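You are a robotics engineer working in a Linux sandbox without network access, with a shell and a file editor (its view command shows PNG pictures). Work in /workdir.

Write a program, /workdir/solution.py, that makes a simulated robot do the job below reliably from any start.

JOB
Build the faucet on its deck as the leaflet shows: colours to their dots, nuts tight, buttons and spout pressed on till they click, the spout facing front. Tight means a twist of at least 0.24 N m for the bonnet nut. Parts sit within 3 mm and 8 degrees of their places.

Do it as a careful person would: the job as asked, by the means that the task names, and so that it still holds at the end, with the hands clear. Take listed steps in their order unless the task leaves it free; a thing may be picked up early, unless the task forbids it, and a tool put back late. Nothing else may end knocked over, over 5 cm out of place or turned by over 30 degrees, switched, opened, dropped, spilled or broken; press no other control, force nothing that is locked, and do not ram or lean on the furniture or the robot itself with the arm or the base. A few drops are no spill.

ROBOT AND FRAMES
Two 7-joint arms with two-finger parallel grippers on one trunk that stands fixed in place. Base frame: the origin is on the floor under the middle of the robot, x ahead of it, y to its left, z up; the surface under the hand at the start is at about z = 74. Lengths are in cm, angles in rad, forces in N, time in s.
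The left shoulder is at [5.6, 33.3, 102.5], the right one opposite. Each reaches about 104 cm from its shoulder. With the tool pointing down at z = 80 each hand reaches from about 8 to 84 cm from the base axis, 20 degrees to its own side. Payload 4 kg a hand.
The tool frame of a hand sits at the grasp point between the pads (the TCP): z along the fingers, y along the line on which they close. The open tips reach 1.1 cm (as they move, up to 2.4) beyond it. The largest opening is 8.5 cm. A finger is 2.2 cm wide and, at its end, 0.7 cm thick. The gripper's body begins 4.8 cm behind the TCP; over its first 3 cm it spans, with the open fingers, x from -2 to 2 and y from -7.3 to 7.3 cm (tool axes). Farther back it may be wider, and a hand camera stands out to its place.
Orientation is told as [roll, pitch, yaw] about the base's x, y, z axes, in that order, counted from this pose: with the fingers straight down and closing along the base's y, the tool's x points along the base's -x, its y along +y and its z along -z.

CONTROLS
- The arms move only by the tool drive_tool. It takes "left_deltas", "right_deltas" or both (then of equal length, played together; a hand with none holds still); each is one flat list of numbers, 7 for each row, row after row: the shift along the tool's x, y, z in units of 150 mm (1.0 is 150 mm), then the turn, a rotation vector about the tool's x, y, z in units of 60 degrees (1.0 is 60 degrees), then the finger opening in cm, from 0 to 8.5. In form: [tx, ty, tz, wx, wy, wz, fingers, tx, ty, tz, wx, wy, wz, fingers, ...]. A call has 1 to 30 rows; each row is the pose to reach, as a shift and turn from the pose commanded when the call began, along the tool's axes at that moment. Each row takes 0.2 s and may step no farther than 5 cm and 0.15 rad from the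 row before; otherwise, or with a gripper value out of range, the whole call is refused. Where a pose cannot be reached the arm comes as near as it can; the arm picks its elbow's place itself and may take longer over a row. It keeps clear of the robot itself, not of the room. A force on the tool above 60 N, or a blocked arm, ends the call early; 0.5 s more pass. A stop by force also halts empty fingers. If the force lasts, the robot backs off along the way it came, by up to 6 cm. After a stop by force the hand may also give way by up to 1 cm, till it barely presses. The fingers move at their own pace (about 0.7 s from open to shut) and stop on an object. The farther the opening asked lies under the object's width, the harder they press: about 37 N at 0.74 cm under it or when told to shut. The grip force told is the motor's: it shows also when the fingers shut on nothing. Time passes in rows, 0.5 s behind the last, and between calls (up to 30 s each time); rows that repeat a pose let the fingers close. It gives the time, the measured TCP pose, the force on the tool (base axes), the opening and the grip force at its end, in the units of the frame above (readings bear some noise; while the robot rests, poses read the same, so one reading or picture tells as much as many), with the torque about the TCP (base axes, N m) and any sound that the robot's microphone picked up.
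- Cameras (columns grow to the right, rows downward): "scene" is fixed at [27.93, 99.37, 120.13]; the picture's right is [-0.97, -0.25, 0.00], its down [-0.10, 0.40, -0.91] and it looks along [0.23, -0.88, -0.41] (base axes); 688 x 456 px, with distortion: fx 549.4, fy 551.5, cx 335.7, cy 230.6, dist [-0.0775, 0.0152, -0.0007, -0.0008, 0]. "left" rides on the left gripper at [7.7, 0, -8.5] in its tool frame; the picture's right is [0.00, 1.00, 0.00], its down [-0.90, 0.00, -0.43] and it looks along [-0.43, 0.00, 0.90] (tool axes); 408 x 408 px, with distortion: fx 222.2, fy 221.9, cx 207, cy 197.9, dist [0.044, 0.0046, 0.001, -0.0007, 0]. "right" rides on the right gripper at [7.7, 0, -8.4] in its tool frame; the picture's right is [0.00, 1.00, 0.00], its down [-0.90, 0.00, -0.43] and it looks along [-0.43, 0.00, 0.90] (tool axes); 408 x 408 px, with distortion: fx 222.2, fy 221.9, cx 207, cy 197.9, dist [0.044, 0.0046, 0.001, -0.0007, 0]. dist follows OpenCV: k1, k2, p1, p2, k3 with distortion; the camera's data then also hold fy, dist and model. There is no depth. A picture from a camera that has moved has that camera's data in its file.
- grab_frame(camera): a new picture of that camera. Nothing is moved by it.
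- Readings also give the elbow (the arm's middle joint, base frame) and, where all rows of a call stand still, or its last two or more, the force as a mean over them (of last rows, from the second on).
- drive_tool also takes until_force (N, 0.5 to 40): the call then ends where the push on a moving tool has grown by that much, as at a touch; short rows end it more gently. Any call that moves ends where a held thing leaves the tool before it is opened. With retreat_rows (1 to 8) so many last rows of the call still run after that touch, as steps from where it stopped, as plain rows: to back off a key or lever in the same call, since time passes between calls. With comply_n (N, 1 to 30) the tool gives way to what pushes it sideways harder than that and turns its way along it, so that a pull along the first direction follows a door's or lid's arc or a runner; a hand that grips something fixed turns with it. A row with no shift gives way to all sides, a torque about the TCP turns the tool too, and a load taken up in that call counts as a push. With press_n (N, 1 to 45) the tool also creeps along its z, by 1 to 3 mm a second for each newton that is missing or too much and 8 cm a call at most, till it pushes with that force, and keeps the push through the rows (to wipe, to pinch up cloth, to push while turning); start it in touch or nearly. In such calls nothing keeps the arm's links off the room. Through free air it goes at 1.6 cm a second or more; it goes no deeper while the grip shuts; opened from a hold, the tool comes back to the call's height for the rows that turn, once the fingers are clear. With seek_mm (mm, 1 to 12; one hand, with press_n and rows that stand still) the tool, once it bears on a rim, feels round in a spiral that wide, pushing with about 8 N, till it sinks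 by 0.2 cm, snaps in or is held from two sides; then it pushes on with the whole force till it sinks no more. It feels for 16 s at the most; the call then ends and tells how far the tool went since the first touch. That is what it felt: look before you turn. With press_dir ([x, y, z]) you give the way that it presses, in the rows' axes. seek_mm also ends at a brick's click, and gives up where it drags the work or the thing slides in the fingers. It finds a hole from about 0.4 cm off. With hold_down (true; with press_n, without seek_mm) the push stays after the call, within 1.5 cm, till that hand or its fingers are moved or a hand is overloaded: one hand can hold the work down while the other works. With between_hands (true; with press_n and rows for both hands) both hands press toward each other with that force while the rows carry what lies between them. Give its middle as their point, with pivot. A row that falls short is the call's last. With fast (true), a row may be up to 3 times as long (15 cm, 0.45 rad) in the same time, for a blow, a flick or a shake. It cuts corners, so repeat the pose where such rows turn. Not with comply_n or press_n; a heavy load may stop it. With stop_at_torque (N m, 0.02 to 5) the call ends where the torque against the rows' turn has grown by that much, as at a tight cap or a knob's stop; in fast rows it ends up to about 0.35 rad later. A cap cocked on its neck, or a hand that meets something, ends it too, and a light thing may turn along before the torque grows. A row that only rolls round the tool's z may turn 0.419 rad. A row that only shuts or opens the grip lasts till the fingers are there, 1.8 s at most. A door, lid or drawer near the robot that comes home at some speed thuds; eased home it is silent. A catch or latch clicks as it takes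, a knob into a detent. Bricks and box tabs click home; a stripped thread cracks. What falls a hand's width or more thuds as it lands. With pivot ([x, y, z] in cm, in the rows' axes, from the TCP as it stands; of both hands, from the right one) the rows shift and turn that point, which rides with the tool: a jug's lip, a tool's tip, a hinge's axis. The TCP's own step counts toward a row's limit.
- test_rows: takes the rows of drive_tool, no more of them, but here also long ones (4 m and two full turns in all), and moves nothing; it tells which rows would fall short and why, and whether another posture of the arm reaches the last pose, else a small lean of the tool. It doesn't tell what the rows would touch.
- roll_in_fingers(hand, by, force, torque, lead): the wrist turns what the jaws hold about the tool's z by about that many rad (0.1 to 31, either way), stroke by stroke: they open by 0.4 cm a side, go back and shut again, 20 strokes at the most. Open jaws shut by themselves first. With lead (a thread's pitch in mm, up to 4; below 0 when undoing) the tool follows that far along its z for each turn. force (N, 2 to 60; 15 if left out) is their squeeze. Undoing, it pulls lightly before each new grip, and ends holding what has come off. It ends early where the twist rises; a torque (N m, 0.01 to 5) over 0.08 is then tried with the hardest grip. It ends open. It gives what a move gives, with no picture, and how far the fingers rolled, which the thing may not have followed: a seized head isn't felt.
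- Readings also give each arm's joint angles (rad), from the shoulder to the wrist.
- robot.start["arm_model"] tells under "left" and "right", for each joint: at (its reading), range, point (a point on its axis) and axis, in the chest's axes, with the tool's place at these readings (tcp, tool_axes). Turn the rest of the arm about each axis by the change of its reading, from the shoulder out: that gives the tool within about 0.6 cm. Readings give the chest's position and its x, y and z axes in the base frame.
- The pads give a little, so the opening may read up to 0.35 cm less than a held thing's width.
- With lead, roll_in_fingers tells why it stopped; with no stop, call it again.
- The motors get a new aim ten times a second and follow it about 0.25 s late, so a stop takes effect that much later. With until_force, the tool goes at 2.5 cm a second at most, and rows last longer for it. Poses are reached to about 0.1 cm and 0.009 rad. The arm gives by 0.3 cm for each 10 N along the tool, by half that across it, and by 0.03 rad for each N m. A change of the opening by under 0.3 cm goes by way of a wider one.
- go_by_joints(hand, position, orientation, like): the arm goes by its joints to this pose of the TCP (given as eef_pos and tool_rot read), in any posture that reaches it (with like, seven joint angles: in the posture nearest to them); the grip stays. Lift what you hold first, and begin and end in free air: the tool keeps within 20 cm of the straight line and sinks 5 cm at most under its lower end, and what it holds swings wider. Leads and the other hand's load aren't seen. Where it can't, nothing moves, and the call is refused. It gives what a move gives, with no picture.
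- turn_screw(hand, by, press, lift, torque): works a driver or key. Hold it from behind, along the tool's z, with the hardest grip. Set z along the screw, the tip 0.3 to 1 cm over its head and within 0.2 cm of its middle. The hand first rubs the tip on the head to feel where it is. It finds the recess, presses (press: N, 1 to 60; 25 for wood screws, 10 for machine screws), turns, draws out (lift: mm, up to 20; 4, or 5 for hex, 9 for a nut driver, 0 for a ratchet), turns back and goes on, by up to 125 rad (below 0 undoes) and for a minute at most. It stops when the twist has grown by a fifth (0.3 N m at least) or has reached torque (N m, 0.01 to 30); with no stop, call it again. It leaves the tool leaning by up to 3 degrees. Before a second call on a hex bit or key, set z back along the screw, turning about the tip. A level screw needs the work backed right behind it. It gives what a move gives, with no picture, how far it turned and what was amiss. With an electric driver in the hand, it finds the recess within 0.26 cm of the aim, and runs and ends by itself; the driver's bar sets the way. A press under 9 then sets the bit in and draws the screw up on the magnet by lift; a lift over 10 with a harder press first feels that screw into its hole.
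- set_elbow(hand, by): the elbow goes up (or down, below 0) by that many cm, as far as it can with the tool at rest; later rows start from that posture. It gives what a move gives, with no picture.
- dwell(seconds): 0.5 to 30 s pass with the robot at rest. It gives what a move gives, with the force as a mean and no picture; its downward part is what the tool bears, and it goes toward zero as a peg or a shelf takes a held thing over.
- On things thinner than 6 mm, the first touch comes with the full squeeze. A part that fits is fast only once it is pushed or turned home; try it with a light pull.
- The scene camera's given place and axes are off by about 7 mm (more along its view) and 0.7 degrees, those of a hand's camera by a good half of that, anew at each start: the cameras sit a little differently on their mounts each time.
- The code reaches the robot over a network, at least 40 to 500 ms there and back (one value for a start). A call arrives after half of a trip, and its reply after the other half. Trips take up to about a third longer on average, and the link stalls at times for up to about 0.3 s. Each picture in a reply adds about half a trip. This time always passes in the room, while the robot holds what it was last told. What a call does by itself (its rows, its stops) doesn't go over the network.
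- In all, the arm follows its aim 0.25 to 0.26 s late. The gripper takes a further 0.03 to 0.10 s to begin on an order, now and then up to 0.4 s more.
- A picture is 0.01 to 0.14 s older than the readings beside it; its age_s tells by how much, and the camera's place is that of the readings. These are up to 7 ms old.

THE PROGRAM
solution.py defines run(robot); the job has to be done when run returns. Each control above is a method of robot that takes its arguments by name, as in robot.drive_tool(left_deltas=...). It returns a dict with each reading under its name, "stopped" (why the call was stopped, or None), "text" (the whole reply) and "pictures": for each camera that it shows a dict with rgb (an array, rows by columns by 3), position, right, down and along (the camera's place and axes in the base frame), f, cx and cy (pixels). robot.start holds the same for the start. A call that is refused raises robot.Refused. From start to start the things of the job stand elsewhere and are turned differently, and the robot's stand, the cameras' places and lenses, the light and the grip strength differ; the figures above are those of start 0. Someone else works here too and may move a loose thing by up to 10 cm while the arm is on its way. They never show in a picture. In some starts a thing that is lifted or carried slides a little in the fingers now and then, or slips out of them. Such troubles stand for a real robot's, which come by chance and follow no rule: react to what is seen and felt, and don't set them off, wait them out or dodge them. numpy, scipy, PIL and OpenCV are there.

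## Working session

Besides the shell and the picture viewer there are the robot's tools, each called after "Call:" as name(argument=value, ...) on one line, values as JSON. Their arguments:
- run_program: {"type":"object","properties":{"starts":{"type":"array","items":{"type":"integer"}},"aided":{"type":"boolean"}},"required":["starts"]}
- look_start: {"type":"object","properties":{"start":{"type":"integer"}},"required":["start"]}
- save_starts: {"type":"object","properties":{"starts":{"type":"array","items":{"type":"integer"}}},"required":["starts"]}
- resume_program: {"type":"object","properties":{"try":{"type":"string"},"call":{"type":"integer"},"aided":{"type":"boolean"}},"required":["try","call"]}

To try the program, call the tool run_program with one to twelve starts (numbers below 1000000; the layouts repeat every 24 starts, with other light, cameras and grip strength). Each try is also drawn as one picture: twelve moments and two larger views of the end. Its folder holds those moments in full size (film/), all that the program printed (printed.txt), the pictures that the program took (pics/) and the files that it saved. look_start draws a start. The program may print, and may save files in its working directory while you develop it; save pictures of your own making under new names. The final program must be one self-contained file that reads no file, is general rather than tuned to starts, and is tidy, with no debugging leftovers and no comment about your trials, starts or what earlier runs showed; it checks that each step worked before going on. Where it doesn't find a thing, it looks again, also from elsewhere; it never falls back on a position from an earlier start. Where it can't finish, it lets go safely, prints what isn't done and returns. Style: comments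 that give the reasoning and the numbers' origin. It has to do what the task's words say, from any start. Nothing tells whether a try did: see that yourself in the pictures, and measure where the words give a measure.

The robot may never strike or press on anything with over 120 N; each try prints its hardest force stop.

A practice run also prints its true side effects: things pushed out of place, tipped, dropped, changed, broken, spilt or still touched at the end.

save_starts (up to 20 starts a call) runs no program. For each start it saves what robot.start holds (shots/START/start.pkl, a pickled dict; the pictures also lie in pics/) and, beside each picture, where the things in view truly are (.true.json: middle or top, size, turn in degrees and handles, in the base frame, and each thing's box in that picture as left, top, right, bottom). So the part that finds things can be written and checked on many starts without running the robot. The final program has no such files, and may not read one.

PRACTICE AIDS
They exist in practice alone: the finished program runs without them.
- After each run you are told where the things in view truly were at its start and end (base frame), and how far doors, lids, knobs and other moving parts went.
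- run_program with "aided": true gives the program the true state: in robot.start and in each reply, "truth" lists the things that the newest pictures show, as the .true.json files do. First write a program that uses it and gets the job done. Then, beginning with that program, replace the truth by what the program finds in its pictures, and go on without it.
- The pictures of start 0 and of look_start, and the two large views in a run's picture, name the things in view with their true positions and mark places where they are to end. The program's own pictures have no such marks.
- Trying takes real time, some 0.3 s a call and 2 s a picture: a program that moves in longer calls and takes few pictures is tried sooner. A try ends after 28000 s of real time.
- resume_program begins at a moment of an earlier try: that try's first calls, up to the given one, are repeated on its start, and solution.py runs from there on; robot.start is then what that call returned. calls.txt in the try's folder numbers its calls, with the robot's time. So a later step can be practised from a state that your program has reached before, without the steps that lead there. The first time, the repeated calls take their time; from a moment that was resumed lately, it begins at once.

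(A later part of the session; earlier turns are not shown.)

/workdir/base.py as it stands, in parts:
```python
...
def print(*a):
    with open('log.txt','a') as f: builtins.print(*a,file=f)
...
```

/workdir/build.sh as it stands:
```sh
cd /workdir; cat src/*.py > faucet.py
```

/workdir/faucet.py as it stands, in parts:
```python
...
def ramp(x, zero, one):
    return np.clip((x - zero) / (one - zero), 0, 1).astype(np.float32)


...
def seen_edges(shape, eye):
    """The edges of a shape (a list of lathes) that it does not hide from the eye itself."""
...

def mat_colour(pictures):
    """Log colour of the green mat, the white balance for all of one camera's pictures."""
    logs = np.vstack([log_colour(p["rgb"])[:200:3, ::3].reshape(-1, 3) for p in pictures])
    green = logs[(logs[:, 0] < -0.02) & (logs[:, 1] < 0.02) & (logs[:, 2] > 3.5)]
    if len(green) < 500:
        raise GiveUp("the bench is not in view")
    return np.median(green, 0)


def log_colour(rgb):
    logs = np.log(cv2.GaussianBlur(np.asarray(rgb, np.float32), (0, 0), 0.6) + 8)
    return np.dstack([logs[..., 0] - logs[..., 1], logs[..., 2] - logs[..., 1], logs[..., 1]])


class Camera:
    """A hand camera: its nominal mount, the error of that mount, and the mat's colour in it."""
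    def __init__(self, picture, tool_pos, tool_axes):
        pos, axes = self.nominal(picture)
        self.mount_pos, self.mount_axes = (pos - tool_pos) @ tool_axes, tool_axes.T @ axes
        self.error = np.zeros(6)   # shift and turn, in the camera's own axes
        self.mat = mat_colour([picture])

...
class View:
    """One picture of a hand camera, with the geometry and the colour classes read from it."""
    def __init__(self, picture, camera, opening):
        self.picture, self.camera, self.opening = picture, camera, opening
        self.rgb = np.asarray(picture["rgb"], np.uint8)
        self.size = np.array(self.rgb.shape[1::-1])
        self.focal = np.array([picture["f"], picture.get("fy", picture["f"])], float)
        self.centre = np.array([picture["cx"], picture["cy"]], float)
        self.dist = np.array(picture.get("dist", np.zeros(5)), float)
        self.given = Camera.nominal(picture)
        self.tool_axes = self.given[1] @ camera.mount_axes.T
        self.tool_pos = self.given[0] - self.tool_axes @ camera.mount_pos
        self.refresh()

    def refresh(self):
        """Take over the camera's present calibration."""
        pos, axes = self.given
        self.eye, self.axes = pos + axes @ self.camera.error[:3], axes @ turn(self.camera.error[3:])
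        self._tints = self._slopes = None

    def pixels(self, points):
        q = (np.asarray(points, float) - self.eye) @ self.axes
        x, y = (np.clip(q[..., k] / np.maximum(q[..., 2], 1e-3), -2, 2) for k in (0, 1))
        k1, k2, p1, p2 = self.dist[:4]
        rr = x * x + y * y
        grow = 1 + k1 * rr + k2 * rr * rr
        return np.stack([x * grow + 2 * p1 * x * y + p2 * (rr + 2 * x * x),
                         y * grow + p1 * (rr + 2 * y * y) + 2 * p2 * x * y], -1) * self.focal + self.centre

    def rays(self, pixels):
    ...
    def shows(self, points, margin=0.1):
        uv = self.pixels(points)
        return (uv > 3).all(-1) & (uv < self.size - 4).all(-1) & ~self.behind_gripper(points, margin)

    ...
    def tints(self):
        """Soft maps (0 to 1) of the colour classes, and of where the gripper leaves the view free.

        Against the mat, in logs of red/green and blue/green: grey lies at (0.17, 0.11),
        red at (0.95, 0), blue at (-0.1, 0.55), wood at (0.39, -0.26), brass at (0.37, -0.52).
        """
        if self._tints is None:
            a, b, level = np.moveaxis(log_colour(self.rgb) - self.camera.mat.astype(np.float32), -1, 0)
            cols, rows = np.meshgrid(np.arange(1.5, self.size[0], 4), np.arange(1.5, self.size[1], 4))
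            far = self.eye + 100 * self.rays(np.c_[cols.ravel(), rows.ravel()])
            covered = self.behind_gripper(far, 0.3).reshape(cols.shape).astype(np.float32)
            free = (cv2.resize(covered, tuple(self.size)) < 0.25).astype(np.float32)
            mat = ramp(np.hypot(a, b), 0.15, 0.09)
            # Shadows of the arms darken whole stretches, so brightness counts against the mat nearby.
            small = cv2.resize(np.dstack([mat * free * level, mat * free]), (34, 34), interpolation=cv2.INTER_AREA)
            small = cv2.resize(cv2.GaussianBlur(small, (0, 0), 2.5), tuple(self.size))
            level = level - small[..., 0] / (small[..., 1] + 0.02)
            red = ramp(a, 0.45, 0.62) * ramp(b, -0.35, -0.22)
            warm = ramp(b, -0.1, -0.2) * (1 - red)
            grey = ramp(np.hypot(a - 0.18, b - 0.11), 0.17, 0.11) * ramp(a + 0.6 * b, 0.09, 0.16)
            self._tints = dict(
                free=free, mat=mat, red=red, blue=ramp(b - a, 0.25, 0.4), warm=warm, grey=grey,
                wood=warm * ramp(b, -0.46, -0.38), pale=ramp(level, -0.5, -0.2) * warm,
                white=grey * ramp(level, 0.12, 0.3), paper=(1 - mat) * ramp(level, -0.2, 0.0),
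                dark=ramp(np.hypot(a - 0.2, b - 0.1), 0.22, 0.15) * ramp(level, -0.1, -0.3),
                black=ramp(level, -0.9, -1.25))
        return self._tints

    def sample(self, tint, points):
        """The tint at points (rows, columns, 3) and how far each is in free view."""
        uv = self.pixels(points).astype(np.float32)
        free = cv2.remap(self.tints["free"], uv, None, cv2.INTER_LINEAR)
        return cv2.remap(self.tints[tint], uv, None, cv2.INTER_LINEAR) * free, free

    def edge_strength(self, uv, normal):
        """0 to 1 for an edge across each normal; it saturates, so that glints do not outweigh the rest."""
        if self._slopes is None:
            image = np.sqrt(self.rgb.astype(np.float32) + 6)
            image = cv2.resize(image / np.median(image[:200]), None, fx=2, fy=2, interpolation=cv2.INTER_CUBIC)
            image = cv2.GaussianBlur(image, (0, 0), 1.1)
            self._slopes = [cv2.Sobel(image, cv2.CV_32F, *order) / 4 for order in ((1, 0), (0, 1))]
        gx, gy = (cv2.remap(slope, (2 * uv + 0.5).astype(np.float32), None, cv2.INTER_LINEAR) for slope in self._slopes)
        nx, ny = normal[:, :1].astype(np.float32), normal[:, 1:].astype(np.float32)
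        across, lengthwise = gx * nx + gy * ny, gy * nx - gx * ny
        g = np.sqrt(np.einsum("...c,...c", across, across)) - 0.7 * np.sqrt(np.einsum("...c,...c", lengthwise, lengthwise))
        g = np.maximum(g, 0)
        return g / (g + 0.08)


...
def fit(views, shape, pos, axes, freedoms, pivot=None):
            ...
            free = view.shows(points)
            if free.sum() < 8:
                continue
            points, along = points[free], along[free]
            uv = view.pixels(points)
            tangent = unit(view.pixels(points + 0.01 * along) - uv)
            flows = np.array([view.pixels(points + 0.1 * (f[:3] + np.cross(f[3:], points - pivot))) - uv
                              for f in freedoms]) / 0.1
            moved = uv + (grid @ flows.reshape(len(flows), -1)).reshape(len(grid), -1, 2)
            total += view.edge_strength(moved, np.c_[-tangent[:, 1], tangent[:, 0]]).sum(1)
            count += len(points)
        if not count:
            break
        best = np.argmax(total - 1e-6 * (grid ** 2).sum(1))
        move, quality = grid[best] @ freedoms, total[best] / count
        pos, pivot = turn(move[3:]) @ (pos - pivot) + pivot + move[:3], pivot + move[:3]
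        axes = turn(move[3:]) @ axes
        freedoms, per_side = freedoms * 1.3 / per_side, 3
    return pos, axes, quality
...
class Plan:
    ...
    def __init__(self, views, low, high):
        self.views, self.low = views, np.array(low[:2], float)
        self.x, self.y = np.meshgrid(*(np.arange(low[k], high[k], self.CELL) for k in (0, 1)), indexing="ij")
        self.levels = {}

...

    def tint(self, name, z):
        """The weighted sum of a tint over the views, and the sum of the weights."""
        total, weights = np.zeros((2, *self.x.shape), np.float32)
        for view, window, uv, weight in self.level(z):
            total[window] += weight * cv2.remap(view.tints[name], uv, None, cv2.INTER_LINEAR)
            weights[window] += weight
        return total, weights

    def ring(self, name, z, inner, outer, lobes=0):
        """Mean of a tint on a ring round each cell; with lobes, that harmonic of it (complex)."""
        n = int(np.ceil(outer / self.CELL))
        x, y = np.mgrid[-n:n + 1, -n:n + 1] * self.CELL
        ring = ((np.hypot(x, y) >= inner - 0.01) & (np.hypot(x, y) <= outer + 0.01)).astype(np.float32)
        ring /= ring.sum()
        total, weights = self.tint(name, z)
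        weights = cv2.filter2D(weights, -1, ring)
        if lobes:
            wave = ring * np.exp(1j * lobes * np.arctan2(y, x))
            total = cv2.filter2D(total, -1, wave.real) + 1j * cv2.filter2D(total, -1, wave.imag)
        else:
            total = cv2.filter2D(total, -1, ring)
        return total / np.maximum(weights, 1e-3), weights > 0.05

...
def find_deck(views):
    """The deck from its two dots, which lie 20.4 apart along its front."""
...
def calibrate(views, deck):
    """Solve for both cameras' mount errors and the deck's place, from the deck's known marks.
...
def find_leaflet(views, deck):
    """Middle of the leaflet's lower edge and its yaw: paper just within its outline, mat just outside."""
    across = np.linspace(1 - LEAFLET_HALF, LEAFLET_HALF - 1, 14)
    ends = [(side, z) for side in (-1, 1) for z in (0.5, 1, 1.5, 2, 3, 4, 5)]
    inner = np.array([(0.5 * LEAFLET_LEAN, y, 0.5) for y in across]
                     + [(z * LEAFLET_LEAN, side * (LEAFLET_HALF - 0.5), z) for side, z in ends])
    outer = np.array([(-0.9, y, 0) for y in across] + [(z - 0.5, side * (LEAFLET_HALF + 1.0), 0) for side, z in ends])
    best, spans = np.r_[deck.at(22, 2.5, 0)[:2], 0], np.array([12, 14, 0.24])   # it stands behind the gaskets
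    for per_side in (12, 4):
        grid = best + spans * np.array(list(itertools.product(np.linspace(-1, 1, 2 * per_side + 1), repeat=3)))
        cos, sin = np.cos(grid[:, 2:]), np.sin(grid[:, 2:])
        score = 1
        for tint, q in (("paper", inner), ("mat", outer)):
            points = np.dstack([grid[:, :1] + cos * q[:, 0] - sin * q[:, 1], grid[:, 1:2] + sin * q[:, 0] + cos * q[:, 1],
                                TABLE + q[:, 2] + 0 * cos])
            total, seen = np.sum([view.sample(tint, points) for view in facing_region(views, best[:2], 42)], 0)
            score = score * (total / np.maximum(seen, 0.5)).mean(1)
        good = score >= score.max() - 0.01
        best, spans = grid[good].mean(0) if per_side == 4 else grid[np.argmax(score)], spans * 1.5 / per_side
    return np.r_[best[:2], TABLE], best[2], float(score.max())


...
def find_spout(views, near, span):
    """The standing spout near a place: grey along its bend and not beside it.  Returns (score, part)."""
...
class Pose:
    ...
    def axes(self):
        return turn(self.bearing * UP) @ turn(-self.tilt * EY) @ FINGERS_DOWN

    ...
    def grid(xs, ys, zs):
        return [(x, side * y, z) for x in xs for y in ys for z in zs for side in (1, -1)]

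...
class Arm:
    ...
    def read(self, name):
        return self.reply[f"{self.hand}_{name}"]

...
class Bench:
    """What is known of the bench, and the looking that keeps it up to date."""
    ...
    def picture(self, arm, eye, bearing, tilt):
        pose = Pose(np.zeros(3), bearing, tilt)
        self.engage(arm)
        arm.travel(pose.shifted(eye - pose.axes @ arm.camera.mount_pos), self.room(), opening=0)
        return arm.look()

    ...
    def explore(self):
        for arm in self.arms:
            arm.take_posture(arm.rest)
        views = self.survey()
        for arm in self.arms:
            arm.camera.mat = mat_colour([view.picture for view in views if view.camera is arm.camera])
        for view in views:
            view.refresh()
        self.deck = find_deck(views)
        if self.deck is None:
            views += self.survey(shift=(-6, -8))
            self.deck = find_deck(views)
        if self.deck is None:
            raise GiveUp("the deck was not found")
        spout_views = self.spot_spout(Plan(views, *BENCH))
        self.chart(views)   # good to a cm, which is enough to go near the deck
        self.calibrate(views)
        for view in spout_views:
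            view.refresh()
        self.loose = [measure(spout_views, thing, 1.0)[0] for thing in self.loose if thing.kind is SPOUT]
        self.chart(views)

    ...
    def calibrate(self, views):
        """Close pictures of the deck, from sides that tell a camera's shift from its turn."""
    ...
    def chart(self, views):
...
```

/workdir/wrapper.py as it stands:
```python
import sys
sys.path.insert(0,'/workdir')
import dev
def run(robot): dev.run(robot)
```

```bash
cd /workdir && (dmesg 2>/dev/null | grep -i -E "out of memory|killed process" | tail -3); cat > replay.py <<'E'
"""offline: rebuild views from a run's pickles"""
from faucet import *
import faucet as F, pickle, glob, json, sys, time, resource, re
np.set_printoptions(suppress=True,precision=2,linewidth=220)
F.note=lambda *a:None
for n in('dev_chart','dev_look'): setattr(F,n,lambda *a:None)
def load(run,upto=10**9,calibrated=True,lo=0):
    fs=sorted(glob.glob(run+'/p0*.pkl')); cams={}; out=[]
    for f in fs:
        n=int(f[-8:-4])
        if n>upto+40: break
        d=pickle.load(open(f,'rb')); h=d['hand']
        if h not in cams:
            c=cams[h]=Camera.__new__(Camera); c.mount_pos,c.mount_axes=d['mount']; c.error=np.zeros(6)
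        cams[h].mat=d['mat']
        if calibrated: cams[h].error=d['error']
        if lo<=n<=upto: out.append((n,d))
    V=[]
    for n,d in out:
        v=View(d['pic'],cams[d['hand']],d['width']); v.n=n; v.d={k:d[k] for k in('truth','held','hand')}; V.append(v)
    return V
def truth(s):
    T={}
    for c in('scene','left','right'):
        for t in json.load(open(f'shots/{s%24}/pics/000_{c}.true.json'))['things']: T[t['name'],tuple(t['centre'])]=t
    return list(T.values())
def draw(view,th,col=(0,255,255),im=None,sc=2):
    if im is None: im=cv2.resize(view.rgb[:,:,::-1].copy(),None,fx=sc,fy=sc,interpolation=cv2.INTER_CUBIC)
    p,a=seen_edges(th.kind.shape,(view.eye-th.pos)@th.axes); p=p@th.axes.T+th.pos
    for u in view.pixels(p[view.shows(p)]): im[int(round(u[1]*sc+(sc-1)/2)),int(round(u[0]*sc+(sc-1)/2))]=col
    return im
def crop(im,view,pos,r,sc=2):
    u=(view.pixels(pos)*sc).astype(int); im=cv2.copyMakeBorder(im,r,r,r,r,0); u=np.clip(u,0,408*sc-1)
    return im[u[1]:u[1]+2*r,u[0]:u[0]+2*r]
if __name__=='__main__':
    V=load('runs/013_start3',45); t=time.process_time(); b=Bench.__new__(Bench); b.loose=[];b.mounted=[];b.pedestals=[]
    b.deck=find_deck(V[:10]); find_spout(V[10:12],np.array([66,-50,74.]),5.4); b.chart(V[:10]); calibrate(V[:10]+V[12:],b.deck); b.chart(V[:10])
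    print(len(b.loose),'cpu',time.process_time()-t,'peak MB',resource.getrusage(resource.RUSAGE_SELF).ru_maxrss/1024)
E
python3 replay.py
python3 - <<'E'
p='src/c_view.py'; s=open(p).read()
s=s.replace("        self._tints = self._slopes = None\n","        self._tints = None\n")
s=s.replace('''        q = (np.asarray(points, float) - self.eye) @ self.axes
        x, y = (np.clip(q[..., k] / np.maximum(q[..., 2], 1e-3), -2, 2) for k in (0, 1))
        k1, k2, p1, p2 = self.dist[:4]
        rr = x * x + y * y
        grow = 1 + k1 * rr + k2 * rr * rr
        return np.stack([x * grow + 2 * p1 * x * y + p2 * (rr + 2 * x * x),
                         y * grow + p1 * (rr + 2 * y * y) + 2 * p2 * x * y], -1) * self.focal + self.centre
''','''        return self.project(*np.moveaxis(np.asarray(points, float), -1, 0))

    def project(self, *place):
        """The pixels of points given as x, y and z apart, so that a grid needs no array of its points."""
        x, y, depth = (sum((place[k] - float(self.eye[k])) * float(axis[k]) for k in range(3)) for axis in self.axes.T)
        x, y = (np.clip(q / np.maximum(depth, 1e-3), -2, 2) for q in (x, y))
        (k1, k2, p1, p2), (fx, fy), (cx, cy) = self.dist[:4].tolist(), self.focal.tolist(), self.centre.tolist()
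        rr = x * x + y * y
        grow = 1 + rr * (k1 + k2 * rr) + 2 * (p1 * y + p2 * x)
        return np.stack([(x * grow + p2 * rr) * fx + cx, (y * grow + p1 * rr) * fy + cy], -1)
''')
s=s.replace('''        self.size = np''','''        self.brightness = float(np.median(np.sqrt(self.rgb[:200:2, ::2] + 6.0)))
        self.size = np''')
s=s.replace('''        self.picture, self.camera, self.opening = picture, camera, opening''','''        self.camera, self.opening = camera, opening''')
s=s.replace('''Soft maps (0 to 1)''','''Soft maps (0 to 255)''')
s=s.replace('''            self._tints = dict(''','''            tints = dict(''').replace('''                black=ramp(level, -0.9, -1.25))
''','''                black=ramp(level, -0.9, -1.25))
            self._tints = {name: (255 * tint).astype(np.uint8) for name, tint in tints.items()}
''')
a=s.index("    def sample"); b=s.index("        nx, ny =")
s=s[:a]+'''    def sample(self, tint, uv):
        """A tint (0 to 1) at a table of pixels, and how far each is in free view."""
        value, free = (cv2.remap(self.tints[name], uv.astype(np.float32), None, cv2.INTER_LINEAR) / np.float32(255)
                       for name in (tint, "free"))
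        return value * free, free

    def edge_strength(self, uv, normal):
        """0 to 1 for an edge across each normal; it saturates, so that glints do not outweigh the rest."""
        low = np.clip(uv.min((0, 1)).astype(int) - 4, 0, self.size - 8)
        high = np.clip(uv.max((0, 1)).astype(int) + 5, low + 8, self.size)
        image = np.sqrt(self.rgb[low[1]:high[1], low[0]:high[0]].astype(np.float32) + 6) / self.brightness
        image = cv2.GaussianBlur(cv2.resize(image, None, fx=2, fy=2, interpolation=cv2.INTER_CUBIC), (0, 0), 1.1)
        uv = 2 * (uv - low.astype(np.float32)) + 0.5
        gx, gy = (cv2.remap(cv2.Sobel(image, cv2.CV_32F, *order) / 4, uv, None, cv2.INTER_LINEAR)
                  for order in ((1, 0), (0, 1)))
'''+s[b:]
s=s.replace('''            moved = uv + (grid @ flows.reshape(len(flows), -1)).reshape(len(grid), -1, 2)
            total += view.edge_strength(moved, np.c_[-tangent[:, 1], tangent[:, 0]]).sum(1)
''','''            for k in range(0, len(grid), 700):
                moved = (uv + np.einsum("gf,fpc->gpc", grid[k:k + 700], flows)).astype(np.float32)
                total[k:k + 700] += view.edge_strength(moved, np.c_[-tangent[:, 1], tangent[:, 0]]).sum(1)
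''')
s=s.replace('''def mat_colour(pictures):''','''def mat_colour(images):''').replace('''log_colour(p["rgb"])[:200:3, ::3].reshape(-1, 3) for p in pictures''','''log_colour(rgb)[:200:3, ::3].reshape(-1, 3) for rgb in images''').replace("mat_colour([picture])",'mat_colour([picture["rgb"]])')
open(p,'w').write(s)
p='src/d_find.py'; s=open(p).read()
a=s.index("        self.levels = {}"); b=s.index("    def ring(")
s=s[:a]+'''
    def tint(self, name, z):
        """The weighted sum of a tint over the views, and the sum of the weights."""
        total, weights = np.zeros((2, *self.x.shape), np.float32)
        for view in self.views:
            # Sights flatter than 48 degrees from upright show more of a part's flank than of its top.
            reach = 1.1 * (view.eye[2] - z)
            low, high = (np.clip((view.eye[:2] + r - self.low) / self.CELL, 0, self.x.shape).astype(int)
                         for r in (-reach, reach))
            if (high > low).all():
                x, y = self.x[low[0]:high[0], :1].astype(np.float32), self.y[:1, low[1]:high[1]].astype(np.float32)
                value, free = view.sample(name, view.project(x, y, float(z)))
                weight = ramp(np.hypot(x - float(view.eye[0]), y - float(view.eye[1])), float(reach), 0.4 * float(reach))
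                total[low[0]:high[0], low[1]:high[1]] += weight * value
                weights[low[0]:high[0], low[1]:high[1]] += weight * free
        return total, weights

'''+s[b:]
s=s.replace("view.sample(tint, points)","view.sample(tint, view.pixels(points))")
open(p,'w').write(s)
p='src/g_bench.py'; s=open(p).read()
s=s.replace("view.picture for view","view.rgb for view")
open(p,'w').write(s)
p='wrapper.py'; s=open(p).read()
s=s.replace("import dev","import cv2; cv2.setNumThreads(1)\nimport dev")
open(p,'w').write(s)
E
sh build.sh; python3 replay.py; OPENBLAS_NUM_THREADS=1 python3 replay.py; python3 -c "
import resource,faucet;print(resource.getrusage(resource.RUSAGE_SELF).ru_maxrss/1024)"
```

```text
17 cpu 11.316785865 peak MB 630.48046875
17 cpu 10.476042931 peak MB 230.66015625
17 cpu 10.715194925 peak MB 233.9375
91.08203125
```

```bash
cd /workdir; ls; wc -l src/*.py; cat build.sh; cat wrapper.py; free -m; nproc
```

```text
__pycache__
base.py
build.sh
cal0.py
col.py
dev.py
dims.py
faucet.py
geo.py
mont.py
pics
replay.py
runs
shots
side.py
solution.py
sp.py
src
start0
summ.py
t_find.py
t_hand.py
tab.py
v
vis.py
wrapper.py
   86 src/a_head.py
  176 src/b_shapes.py
  202 src/c_view.py
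  252 src/d_find.py
  158 src/e_plan.py
  139 src/f_arm.py
  177 src/g_bench.py
  249 src/h_job.py
 1439 total
cd /workdir; cat src/*.py > faucet.py
import sys
sys.path.insert(0,'/workdir')
import cv2; cv2.setNumThreads(1)
import dev
def run(robot): dev.run(robot)
               total        used        free      shared  buff/cache   available
Mem:            3984         329        3471          13         405        3655
Swap:              0           0           0
2
```

```bash
cd /workdir; cat src/a_head.py src/b_shapes.py src/c_view.py
```

```text
"""Builds the kitchen faucet of the leaflet on its deck.

The hand cameras survey the bench and are calibrated on the deck.  Each part is then
found by its colours, measured by fitting its outline to close pictures, gripped with
the hand and the lean that reach it, set in by feel and looked at once more.

Lengths are in cm, angles in rad, forces in N.  The sizes of the parts, the deck and the
gripper were measured in calibrated camera pictures, to about half a millimetre.
"""
import itertools
from dataclasses import dataclass, replace

import cv2
import numpy as np
from scipy.optimize import least_squares
from scipy.spatial.transform import Rotation

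PI = np.pi
EX, EY, UP = np.eye(3)
TABLE = 74.0
BENCH = np.array([[26.0, -78.0], [98.0, 70.0]])   # corners of the stretch that the arms can work

# The deck, from the foot of its middle post: x to the back, y to the left; heights over the floor.
DECK_TOP = TABLE + 3.4
VALVE_TOP = DECK_TOP + 2.95
POST_TOP = DECK_TOP + 6.0
VALVE_Y, DOT_X, HOLE_Y = 10.2, -4.2, -18.8
DECK_MIDDLE_Y, DECK_HALF = -4.0, (5.5, 18.5)

# The leaflet's stand: half its width, its height, and how far it leans back per cm of height.
LEAFLET_HALF, LEAFLET_HEIGHT, LEAFLET_LEAN = 20.5, 26.5, 0.54

# The spout: radius of its bend, and the height over its foot at which the bend begins.
BEND, BEND_Z = 4.5, 8.6


class Trouble(Exception):
    """A step went wrong in a way that another attempt may mend."""


class Dropped(Trouble):
    def __init__(self, thing):
        super().__init__("the part left the fingers")
        self.thing = thing   # where it was last held


class Missing(Trouble):
    def __init__(self, thing):
        super().__init__("the part is not in sight")
        self.thing = thing   # where it was last seen


class GiveUp(Exception):
    """The job cannot be carried on."""


def unit(v):
    v = np.asarray(v, float)
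    return v / np.maximum(np.linalg.norm(v, axis=-1, keepdims=True), 1e-9)


def turn(rotvec):
    return Rotation.from_rotvec(rotvec).as_matrix()


def heading(angle):
    return np.array([np.cos(angle), np.sin(angle), 0.0])


def circle(centre, radius, count=16):
    return centre + radius * np.array([heading(2 * PI * k / count) for k in range(count)])


def wrap(angle, period=2 * PI):
    return (angle + period / 2) % period - period / 2


def apart(a, b):
    """Distance seen from above."""
    return float(np.hypot(a[0] - b[0], a[1] - b[1]))


def ramp(x, zero, one):
    return np.clip((x - zero) / (one - zero), 0, 1).astype(np.float32)


# ---------------------------------------------------------------------------------- shapes

class Lathe:
    """A round body about its own z, with the edges that a camera sees on it.

    outer and bore are lists of (radius, height); rings are the corners that show as edges.
    """

    def __init__(self, outer, bore=((0, 0), (0, 1)), rings=(), at=(0, 0, 0), axis=UP):
        self.outer, self.bore, self.rings = np.array(outer, float), np.array(bore, float), rings
        self.at = np.array(at, float)
        self.axes = Rotation.align_vectors([axis], [UP])[0].as_matrix()

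    def inside(self, points):
        q = (points - self.at) @ self.axes
        rho, z = np.hypot(q[..., 0], q[..., 1]), q[..., 2]
        bore = np.interp(z, self.bore[:, 1], self.bore[:, 0])
        skin = 0.035   # so that a point on the surface does not hide itself
        return ((z > self.outer[0, 1] + skin) & (z < self.outer[-1, 1] - skin)
                & (rho < np.interp(z, self.outer[:, 1], self.outer[:, 0]) - skin)
                & ((bore == 0) | (rho > bore + skin)))

    def edges(self, eye):
        """Points and directions of the rings and of the flanks' outline, six to the cm."""
        eye = (eye - self.at) @ self.axes
        points, along = [np.zeros((0, 3))], [np.zeros((0, 3))]
        for r, z in self.rings:
            a = np.linspace(0, 2 * PI, 4 * int(max(5, 9 * r)), endpoint=False)
            points.append(np.c_[r * np.cos(a), r * np.sin(a), np.full(len(a), z)])
            along.append(np.c_[-np.sin(a), np.cos(a), 0 * a])
        facing, off = np.arctan2(eye[1], eye[0]), max(np.hypot(eye[0], eye[1]), 1e-6)
        for (r0, z0), (r1, z1) in zip(self.outer, self.outer[1:]):
            grazing = (r0 + (r1 - r0) / max(z1 - z0, 1e-6) * (eye[2] - z0)) / off
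            if z1 - z0 < 0.5 or abs(grazing) > 0.9:
                continue
            for a in (facing + np.arccos(grazing), facing - np.arccos(grazing)):
                foot, top = r0 * heading(a) + z0 * UP, r1 * heading(a) + z1 * UP
                n = max(1, int(6 * np.linalg.norm(np.cross(top - foot, unit(eye - foot)))))
                points.append(foot + (np.arange(n)[:, None] + 0.5) / n * (top - foot))
                along.append(np.tile(unit(top - foot), (n, 1)))
        return np.vstack(points) @ self.axes.T + self.at, np.vstack(along) @ self.axes.T

    def surface(self):
        """Points on the outer surface, for the room that the body takes."""
        return np.vstack([circle(z * UP, r, 12) for r, z in self.outer]) @ self.axes.T + self.at


def seen_edges(shape, eye):
    """The edges of a shape (a list of lathes) that it does not hide from the eye itself."""
    points, along = (np.vstack(x) for x in zip(*(piece.edges(eye) for piece in shape)))
    steps = np.linspace(0.35, 3.3, 40)[:, None] ** 2
    sight = points[:, None] + unit(eye - points)[:, None] * steps
    hidden = np.any([piece.inside(sight).any(1) for piece in shape], 0)
    return points[~hidden], along[~hidden]


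def flat(*radii):
    return [Lathe([(0, 0), (0, 0.01)], rings=[(r, 0) for r in radii])]


def spout_line(angles):
    """The middle of the spout's bend; its foot is at the origin and its outlet toward +x."""
    return np.c_[BEND * (1 - np.cos(angles)), 0 * angles, BEND_Z + BEND * np.sin(angles)]


def spout_shape():
    line = spout_line(np.linspace(0, PI, 11))
    bend = [Lathe([(0.9, -0.1), (0.9, np.linalg.norm(b - a) + 0.1)], at=a, axis=unit(b - a))
            for a, b in zip(line, line[1:])]
    return bend + [Lathe([(1.35, 0), (1.35, 3.7), (1.05, 4.7), (0.9, 4.7), (0.9, BEND_Z)],
                         rings=[(1.35, 0), (1.05, 4.7)]),
                   Lathe([(1.1, 6.2), (1.1, 7.7), (0.9, 7.7), (0.9, BEND_Z)],
                         rings=[(1.1, 6.2), (1.1, 7.7)], at=2 * BEND * EX)]


def handle_shape():
    arm = [(0.45, 1.0), (0.45, 2.3), (0.65, 2.45), (0.65, 2.75), (0.38, 3.0)]
    return [Lathe([(1.1, 0), (1.1, 2)], [(0.43, 0), (0.43, 2)], [(1.1, 0), (1.1, 2), (0.43, 2)])] + [
        Lathe(arm, rings=[(0.65, 2.6), (0.38, 3.0)], at=1.2 * UP, axis=heading(k * PI / 2)) for k in range(4)]


@dataclass(eq=False)
class Kind:
    """One sort of part.

    zones tell how it looks from above: (tint, height, inner radius, outer radius), where a
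    tint with a leading "-" must be absent and "own" stands for the part's red or blue.
    width is what the jaws close on, tip the height of their ends over the part's foot, and
    lean the most that the tool may lean when the part is set into its place.
    """
    name: str
    shape: list
    zones: list
    width: float
    tip: float
    lean: float

    def __post_init__(self):
        self.surface = np.vstack([piece.surface() for piece in self.shape])
        self.height = self.surface[:, 2].max()
        self.radius = np.hypot(*self.surface[:, :2].T).max()


GASKET = Kind("gasket", [Lathe([(2.6, 0), (2.6, 0.4)], [(1.5, 0), (1.5, 0.4)], [(2.6, 0), (2.6, 0.4), (1.5, 0.4)])],
              [("dark", 0.4, 1.7, 2.35), ("-dark", 0.4, 0, 1.0), ("-dark", 0.3, 3.1, 3.5)], 5.2, -0.25, 0.65)
CARTRIDGE = Kind("cartridge",
                 [Lathe([(0.95, 0.1), (0.95, 2.1), (1.28, 2.1), (1.28, 2.5), (0.72, 2.5), (0.72, 3.7),
                         (0.38, 3.7), (0.38, 7.1)], rings=[(0.95, 0.1), (1.28, 2.1), (1.28, 2.5), (0.36, 7.07)])],
                 [("own", 2.4, 0.6, 1.1), ("warm", 6.6, 0, 0.2), ("warm", 5.2, 0, 0.2), ("-own", 2.3, 2.0, 2.5)],
                 0.8, 4.6, 0.65)
NUT = Kind("bonnet nut", [Lathe([(1.8, 0), (1.8, 1.6)], [(1.45, 0), (1.45, 1.2), (0.8, 1.2), (0.8, 1.6)],
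                                [(1.78, 0), (1.8, 1.57), (0.8, 1.6)])],
           [("warm", 1.6, 1.0, 1.6), ("-warm", 0.8, 2.5, 2.9), ("-pale", 1.6, 0, 0.5)], 3.55, 0.3, 0.36)
COVER = Kind("valve cover", [Lathe([(2.6, 0), (2.6, 1.2), (2.35, 1.6), (2.2, 4.2), (0.55, 4.7)],
                                   [(2.05, 0), (2.05, 4.0), (0.55, 4.0), (0.55, 4.7)],
                                   [(2.6, 0), (2.2, 4.2), (0.55, 4.7)])],
             [("grey", 4.45, 0.8, 1.9), ("mat", 2.3, 3.6, 4.1), ("-dark", 4.45, 0.8, 1.9)], 4.55, 2.0, 0.65)
HANDLE = Kind("cross handle", handle_shape(),
              [("grey", 2.0, 0.5, 1.0), ("cross", 1.3, 1.5, 2.8), ("mat", 1.0, 3.6, 4.0)], 3.3, 0.3, 0.36)
BUTTON = Kind("index button", [Lathe([(0.93, 0), (0.93, 1.1), (0.5, 1.33)], rings=[(0.92, 0.03), (0.93, 1.08)])],
              [("own", 1.0, 0, 0.65), ("-own", 0.7, 1.45, 1.9), ("-warm", 5.2, 0, 0.3)], 1.88, 0.25, 0.36)
BUSH = Kind("swivel bush", [Lathe([(1.39, 0), (1.39, 2)], [(0.95, 0), (0.95, 2)], [(1.39, 0), (1.39, 2), (0.98, 2)])],
            [("white", 2.0, 1.0, 1.3), ("-white", 2.0, 0, 0.5), ("mat", 1.0, 2.1, 2.7)], 2.75, 0.4, 0.65)
FLANGE = Kind("spout flange", [Lathe([(2.6, 0), (2.6, 0.85), (2.1, 1.4)], [(1.5, 0), (1.5, 1.4)],
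                                     [(2.6, 0), (2.6, 0.85), (2.1, 1.4), (1.5, 1.4)])],
              [("grey", 1.25, 1.65, 2.35), ("mat", 0.7, 0, 0.8), ("mat", 0.5, 3.1, 3.6)], 5.18, 0.17, 0.36)
SPOUT = Kind("spout", spout_shape(), [], 1.8, 7.9, 0.36)
COLLAR = Kind("sprayer collar", [Lathe([(1.35, 0), (1.35, 1.8), (2.1, 1.8), (2.1, 3)], [(0.95, 0), (0.95, 2.6), (1.2, 3)],
                                       [(1.35, 0), (2.1, 1.8), (2.1, 3), (0.95, 2.6)])],
              [("dark", 3.0, 1.2, 1.9), ("black", 2.7, 0, 0.6), ("mat", 2.3, 2.8, 3.3)], 4.15, 1.95, 0.36)
SPRAYER = Kind("side sprayer", [Lathe([(0.85, 0), (0.85, 2.2), (1.28, 2.2), (1.4, 8.5), (1.5, 8.6), (1.75, 9.3),
                                       (1.75, 10.3), (1.4, 10.8)],
                                      rings=[(0.85, 0), (1.28, 2.2), (1.5, 8.6), (1.75, 9.3), (1.75, 10.3)])],
               [("dark", 10.3, 0, 1.45), ("-black", 10.8, 0, 0.5), ("-dark", 9.7, 2.4, 2.9)], 3.45, 8.2, 0.65)

# The parts that lie about on the bench: (kind, colour, how many).
KIT = [(GASKET, None, 3), (CARTRIDGE, "red", 1), (CARTRIDGE, "blue", 1), (NUT, None, 2), (COVER, None, 2),
       (HANDLE, None, 2), (BUTTON, "red", 1), (BUTTON, "blue", 1), (BUSH, None, 1), (FLANGE, None, 1),
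       (COLLAR, None, 1), (SPRAYER, None, 1)]
RACK_TOP = TABLE + 1.4    # the gaskets lie on pedestals
HOLDER_TOP = TABLE + 1.1  # the spout stands on a peg in a wooden block


@dataclass(eq=False)
class Thing:
    """A part and where it is: the middle of its foot and its axes."""
    kind: Kind
    colour: str
    pos: np.ndarray
    axes: np.ndarray

    @property
    def name(self):
        return f"{self.colour} {self.kind.name}" if self.colour else self.kind.name

    @property
    def yaw(self):
        return np.arctan2(self.axes[1, 0], self.axes[0, 0])

    def surface(self):
        return self.kind.surface @ self.axes.T + self.pos

    def columns(self):
        """The room that it takes, as (outline, top) for each of its pieces."""
        clouds = [piece.surface() @ self.axes.T + self.pos for piece in self.kind.shape]
        return [(cloud, cloud[:, 2].max()) for cloud in clouds]

    def within(self, pos, axes):
        """The same part, told in the frame with that origin and those axes."""
        return replace(self, pos=(self.pos - pos) @ axes, axes=axes.T @ self.axes)

    def carried(self, pos, axes):
        """The reverse of within."""
        return replace(self, pos=pos + axes @ self.pos, axes=axes @ self.axes)


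# -------------------------------------------------------------------------------- pictures

def tip_reach(opening):
    """How far the finger ends lie beyond the TCP: 1.1 open, 2.4 shut, on links 5.7 long."""
    return np.sqrt(5.715 ** 2 - (opening / 2 - 0.55) ** 2) - 3.28


def mat_colour(images):
    """Log colour of the green mat, the white balance for all of one camera's pictures."""
    logs = np.vstack([log_colour(rgb)[:200:3, ::3].reshape(-1, 3) for rgb in images])
    green = logs[(logs[:, 0] < -0.02) & (logs[:, 1] < 0.02) & (logs[:, 2] > 3.5)]
    if len(green) < 500:
        raise GiveUp("the bench is not in view")
    return np.median(green, 0)


def log_colour(rgb):
    logs = np.log(cv2.GaussianBlur(np.asarray(rgb, np.float32), (0, 0), 0.6) + 8)
    return np.dstack([logs[..., 0] - logs[..., 1], logs[..., 2] - logs[..., 1], logs[..., 1]])


class Camera:
    """A hand camera: its nominal mount, the error of that mount, and the mat's colour in it."""

    def __init__(self, picture, tool_pos, tool_axes):
        pos, axes = self.nominal(picture)
        self.mount_pos, self.mount_axes = (pos - tool_pos) @ tool_axes, tool_axes.T @ axes
        self.error = np.zeros(6)   # shift and turn, in the camera's own axes
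        self.mat = mat_colour([picture["rgb"]])

    @staticmethod
    def nominal(picture):
        axes = np.array([picture["right"], picture["down"], picture["along"]], float).T
        return np.array(picture["position"], float), Rotation.from_matrix(axes).as_matrix()


class View:
    """One picture of a hand camera, with the geometry and the colour classes read from it."""

    def __init__(self, picture, camera, opening):
        self.camera, self.opening = camera, opening
        self.rgb = np.asarray(picture["rgb"], np.uint8)
        self.brightness = float(np.median(np.sqrt(self.rgb[:200:2, ::2] + 6.0)))
        self.size = np.array(self.rgb.shape[1::-1])
        self.focal = np.array([picture["f"], picture.get("fy", picture["f"])], float)
        self.centre = np.array([picture["cx"], picture["cy"]], float)
        self.dist = np.array(picture.get("dist", np.zeros(5)), float)
        self.given = Camera.nominal(picture)
        self.tool_axes = self.given[1] @ camera.mount_axes.T
        self.tool_pos = self.given[0] - self.tool_axes @ camera.mount_pos
        self.refresh()

    def refresh(self):
        """Take over the camera's present calibration."""
        pos, axes = self.given
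        self.eye, self.axes = pos + axes @ self.camera.error[:3], axes @ turn(self.camera.error[3:])
        self._tints = None

    def pixels(self, points):
        return self.project(*np.moveaxis(np.asarray(points, float), -1, 0))

    def project(self, *place):
        """The pixels of points given as x, y and z apart, so that a grid needs no array of its points."""
        x, y, depth = (sum((place[k] - float(self.eye[k])) * float(axis[k]) for k in range(3)) for axis in self.axes.T)
        x, y = (np.clip(q / np.maximum(depth, 1e-3), -2, 2) for q in (x, y))
        (k1, k2, p1, p2), (fx, fy), (cx, cy) = self.dist[:4].tolist(), self.focal.tolist(), self.centre.tolist()
        rr = x * x + y * y
        grow = 1 + rr * (k1 + k2 * rr) + 2 * (p1 * y + p2 * x)
        return np.stack([(x * grow + p2 * rr) * fx + cx, (y * grow + p1 * rr) * fy + cy], -1)

    def rays(self, pixels):
        lens = np.array([[self.focal[0], 0, self.centre[0]], [0, self.focal[1], self.centre[1]], [0, 0, 1]])
        q = cv2.undistortPoints(np.array(pixels, float).reshape(-1, 1, 2), lens, self.dist).reshape(-1, 2)
        return np.c_[q, np.ones(len(q))] @ self.axes.T

    def on_level(self, pixels, z):
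        rays = self.rays(pixels)
        return self.eye + rays * ((z - self.eye[2]) / np.minimum(rays[:, 2], -0.05))[:, None]

    def behind_gripper(self, points, margin):
        """Whether the sight of each point crosses the fingers, their links or the palm."""
        eye = (self.eye - self.tool_pos) @ self.tool_axes
        sight = (points - self.tool_pos) @ self.tool_axes - eye
        half, tip = self.opening / 2, tip_reach(self.opening)
        hidden = np.zeros(len(points), bool)
        for x in (2.0, 1.12, 0.4, -0.4, -1.12, -2.0):
            t = (x - eye[0]) / np.minimum(sight[:, 0], -1e-6)
            y, z = np.abs(eye[1] + t * sight[:, 1]), eye[2] + t * sight[:, 2]
            back = tip - z
            gap = np.interp(z, [-7.3, tip - 4.4], [0.6, half]) - margin
            flank = half + 1.5 + 1.3 * np.maximum(back - 3.2, 0) + margin
            begins = -margin if abs(x) < 2 else 3.7 - margin
            hidden |= (t < 1) & (((back > begins) & (y > gap) & (y < flank)) | (z < margin - 4.8))
        return hidden

    def shows(self, points, margin=0.1):
        uv = self.pixels(points)
        return (uv > 3).all(-1) & (uv < self.size - 4).all(-1) & ~self.behind_gripper(points, margin)

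    @property
    def tints(self):
        """Soft maps (0 to 255) of the colour classes, and of where the gripper leaves the view free.

        Against the mat, in logs of red/green and blue/green: grey lies at (0.17, 0.11),
        red at (0.95, 0), blue at (-0.1, 0.55), wood at (0.39, -0.26), brass at (0.37, -0.52).
        """
        if self._tints is None:
            a, b, level = np.moveaxis(log_colour(self.rgb) - self.camera.mat.astype(np.float32), -1, 0)
            cols, rows = np.meshgrid(np.arange(1.5, self.size[0], 4), np.arange(1.5, self.size[1], 4))
            far = self.eye + 100 * self.rays(np.c_[cols.ravel(), rows.ravel()])
            covered = self.behind_gripper(far, 0.3).reshape(cols.shape).astype(np.float32)
            free = (cv2.resize(covered, tuple(self.size)) < 0.25).astype(np.float32)
            mat = ramp(np.hypot(a, b), 0.15, 0.09)
            # Shadows of the arms darken whole stretches, so brightness counts against the mat nearby.
            small = cv2.resize(np.dstack([mat * free * level, mat * free]), (34, 34), interpolation=cv2.INTER_AREA)
            small = cv2.resize(cv2.GaussianBlur(small, (0, 0), 2.5), tuple(self.size))
            level = level - small[..., 0] / (small[..., 1] + 0.02)
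            red = ramp(a, 0.45, 0.62) * ramp(b, -0.35, -0.22)
            warm = ramp(b, -0.1, -0.2) * (1 - red)
            grey = ramp(np.hypot(a - 0.18, b - 0.11), 0.17, 0.11) * ramp(a + 0.6 * b, 0.09, 0.16)
            tints = dict(
                free=free, mat=mat, red=red, blue=ramp(b - a, 0.25, 0.4), warm=warm, grey=grey,
                wood=warm * ramp(b, -0.46, -0.38), pale=ramp(level, -0.5, -0.2) * warm,
                white=grey * ramp(level, 0.12, 0.3), paper=(1 - mat) * ramp(level, -0.2, 0.0),
                dark=ramp(np.hypot(a - 0.2, b - 0.1), 0.22, 0.15) * ramp(level, -0.1, -0.3),
                black=ramp(level, -0.9, -1.25))
            self._tints = {name: (255 * tint).astype(np.uint8) for name, tint in tints.items()}
        return self._tints

    def sample(self, tint, uv):
        """A tint (0 to 1) at a table of pixels, and how far each is in free view."""
        value, free = (cv2.remap(self.tints[name], uv.astype(np.float32), None, cv2.INTER_LINEAR) / np.float32(255)
                       for name in (tint, "free"))
        return value * free, free

    def edge_strength(self, uv, normal):
        """0 to 1 for an edge across each normal; it saturates, so that glints do not outweigh the rest."""
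        low = np.clip(uv.min((0, 1)).astype(int) - 4, 0, self.size - 8)
        high = np.clip(uv.max((0, 1)).astype(int) + 5, low + 8, self.size)
        image = np.sqrt(self.rgb[low[1]:high[1], low[0]:high[0]].astype(np.float32) + 6) / self.brightness
        image = cv2.GaussianBlur(cv2.resize(image, None, fx=2, fy=2, interpolation=cv2.INTER_CUBIC), (0, 0), 1.1)
        uv = 2 * (uv - low.astype(np.float32)) + 0.5
        gx, gy = (cv2.remap(cv2.Sobel(image, cv2.CV_32F, *order) / 4, uv, None, cv2.INTER_LINEAR)
                  for order in ((1, 0), (0, 1)))
        nx, ny = normal[:, :1].astype(np.float32), normal[:, 1:].astype(np.float32)
        across, lengthwise = gx * nx + gy * ny, gy * nx - gx * ny
        g = np.sqrt(np.einsum("...c,...c", across, across)) - 0.7 * np.sqrt(np.einsum("...c,...c", lengthwise, lengthwise))
        g = np.maximum(g, 0)
        return g / (g + 0.08)


def slide(direction, span):
    """A freedom for fit: a shift by up to span."""
    return np.r_[direction, 0, 0, 0] * span


def spin(axis, span):
    """A freedom for fit: a turn by up to span."""
    return np.r_[0, 0, 0, axis] * span


def on_table(span):
    return [slide(EX, span), slide(EY, span)]


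def fit(views, shape, pos, axes, freedoms, pivot=None):
    """Move a shape within its freedoms till its edges lie on the pictures' edges.

    A grid search, each round three times as fine.  Returns place, axes and mean edge strength.
    """
    pos, freedoms = np.array(pos, float), np.array(freedoms, float)
    pivot = pos if pivot is None else pivot
    per_side = {1: 15, 2: 12, 3: 6, 4: 4}[len(freedoms)]
    quality = 0.0
    for _ in range(4):
        grid = np.array(list(itertools.product(np.linspace(-1, 1, 2 * per_side + 1), repeat=len(freedoms))))
        total, count = np.zeros(len(grid)), 0
        for view in views:
            points, along = seen_edges(shape, (view.eye - pos) @ axes)
            points, along = points @ axes.T + pos, along @ axes.T
            free = view.shows(points)
            if free.sum() < 8:
                continue
            points, along = points[free], along[free]
            uv = view.pixels(points)
            tangent = unit(view.pixels(points + 0.01 * along) - uv)
            flows = np.array([view.pixels(points + 0.1 * (f[:3] + np.cross(f[3:], points - pivot))) - uv
                              for f in freedoms]) / 0.1
            for k in range(0, len(grid), 700):
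                moved = (uv + np.einsum("gf,fpc->gpc", grid[k:k + 700], flows)).astype(np.float32)
                total[k:k + 700] += view.edge_strength(moved, np.c_[-tangent[:, 1], tangent[:, 0]]).sum(1)
            count += len(points)
        if not count:
            break
        best = np.argmax(total - 1e-6 * (grid ** 2).sum(1))
        move, quality = grid[best] @ freedoms, total[best] / count
        pos, pivot = turn(move[3:]) @ (pos - pivot) + pivot + move[:3], pivot + move[:3]
        axes = turn(move[3:]) @ axes
        freedoms, per_side = freedoms * 1.3 / per_side, 3
    return pos, axes, quality
```

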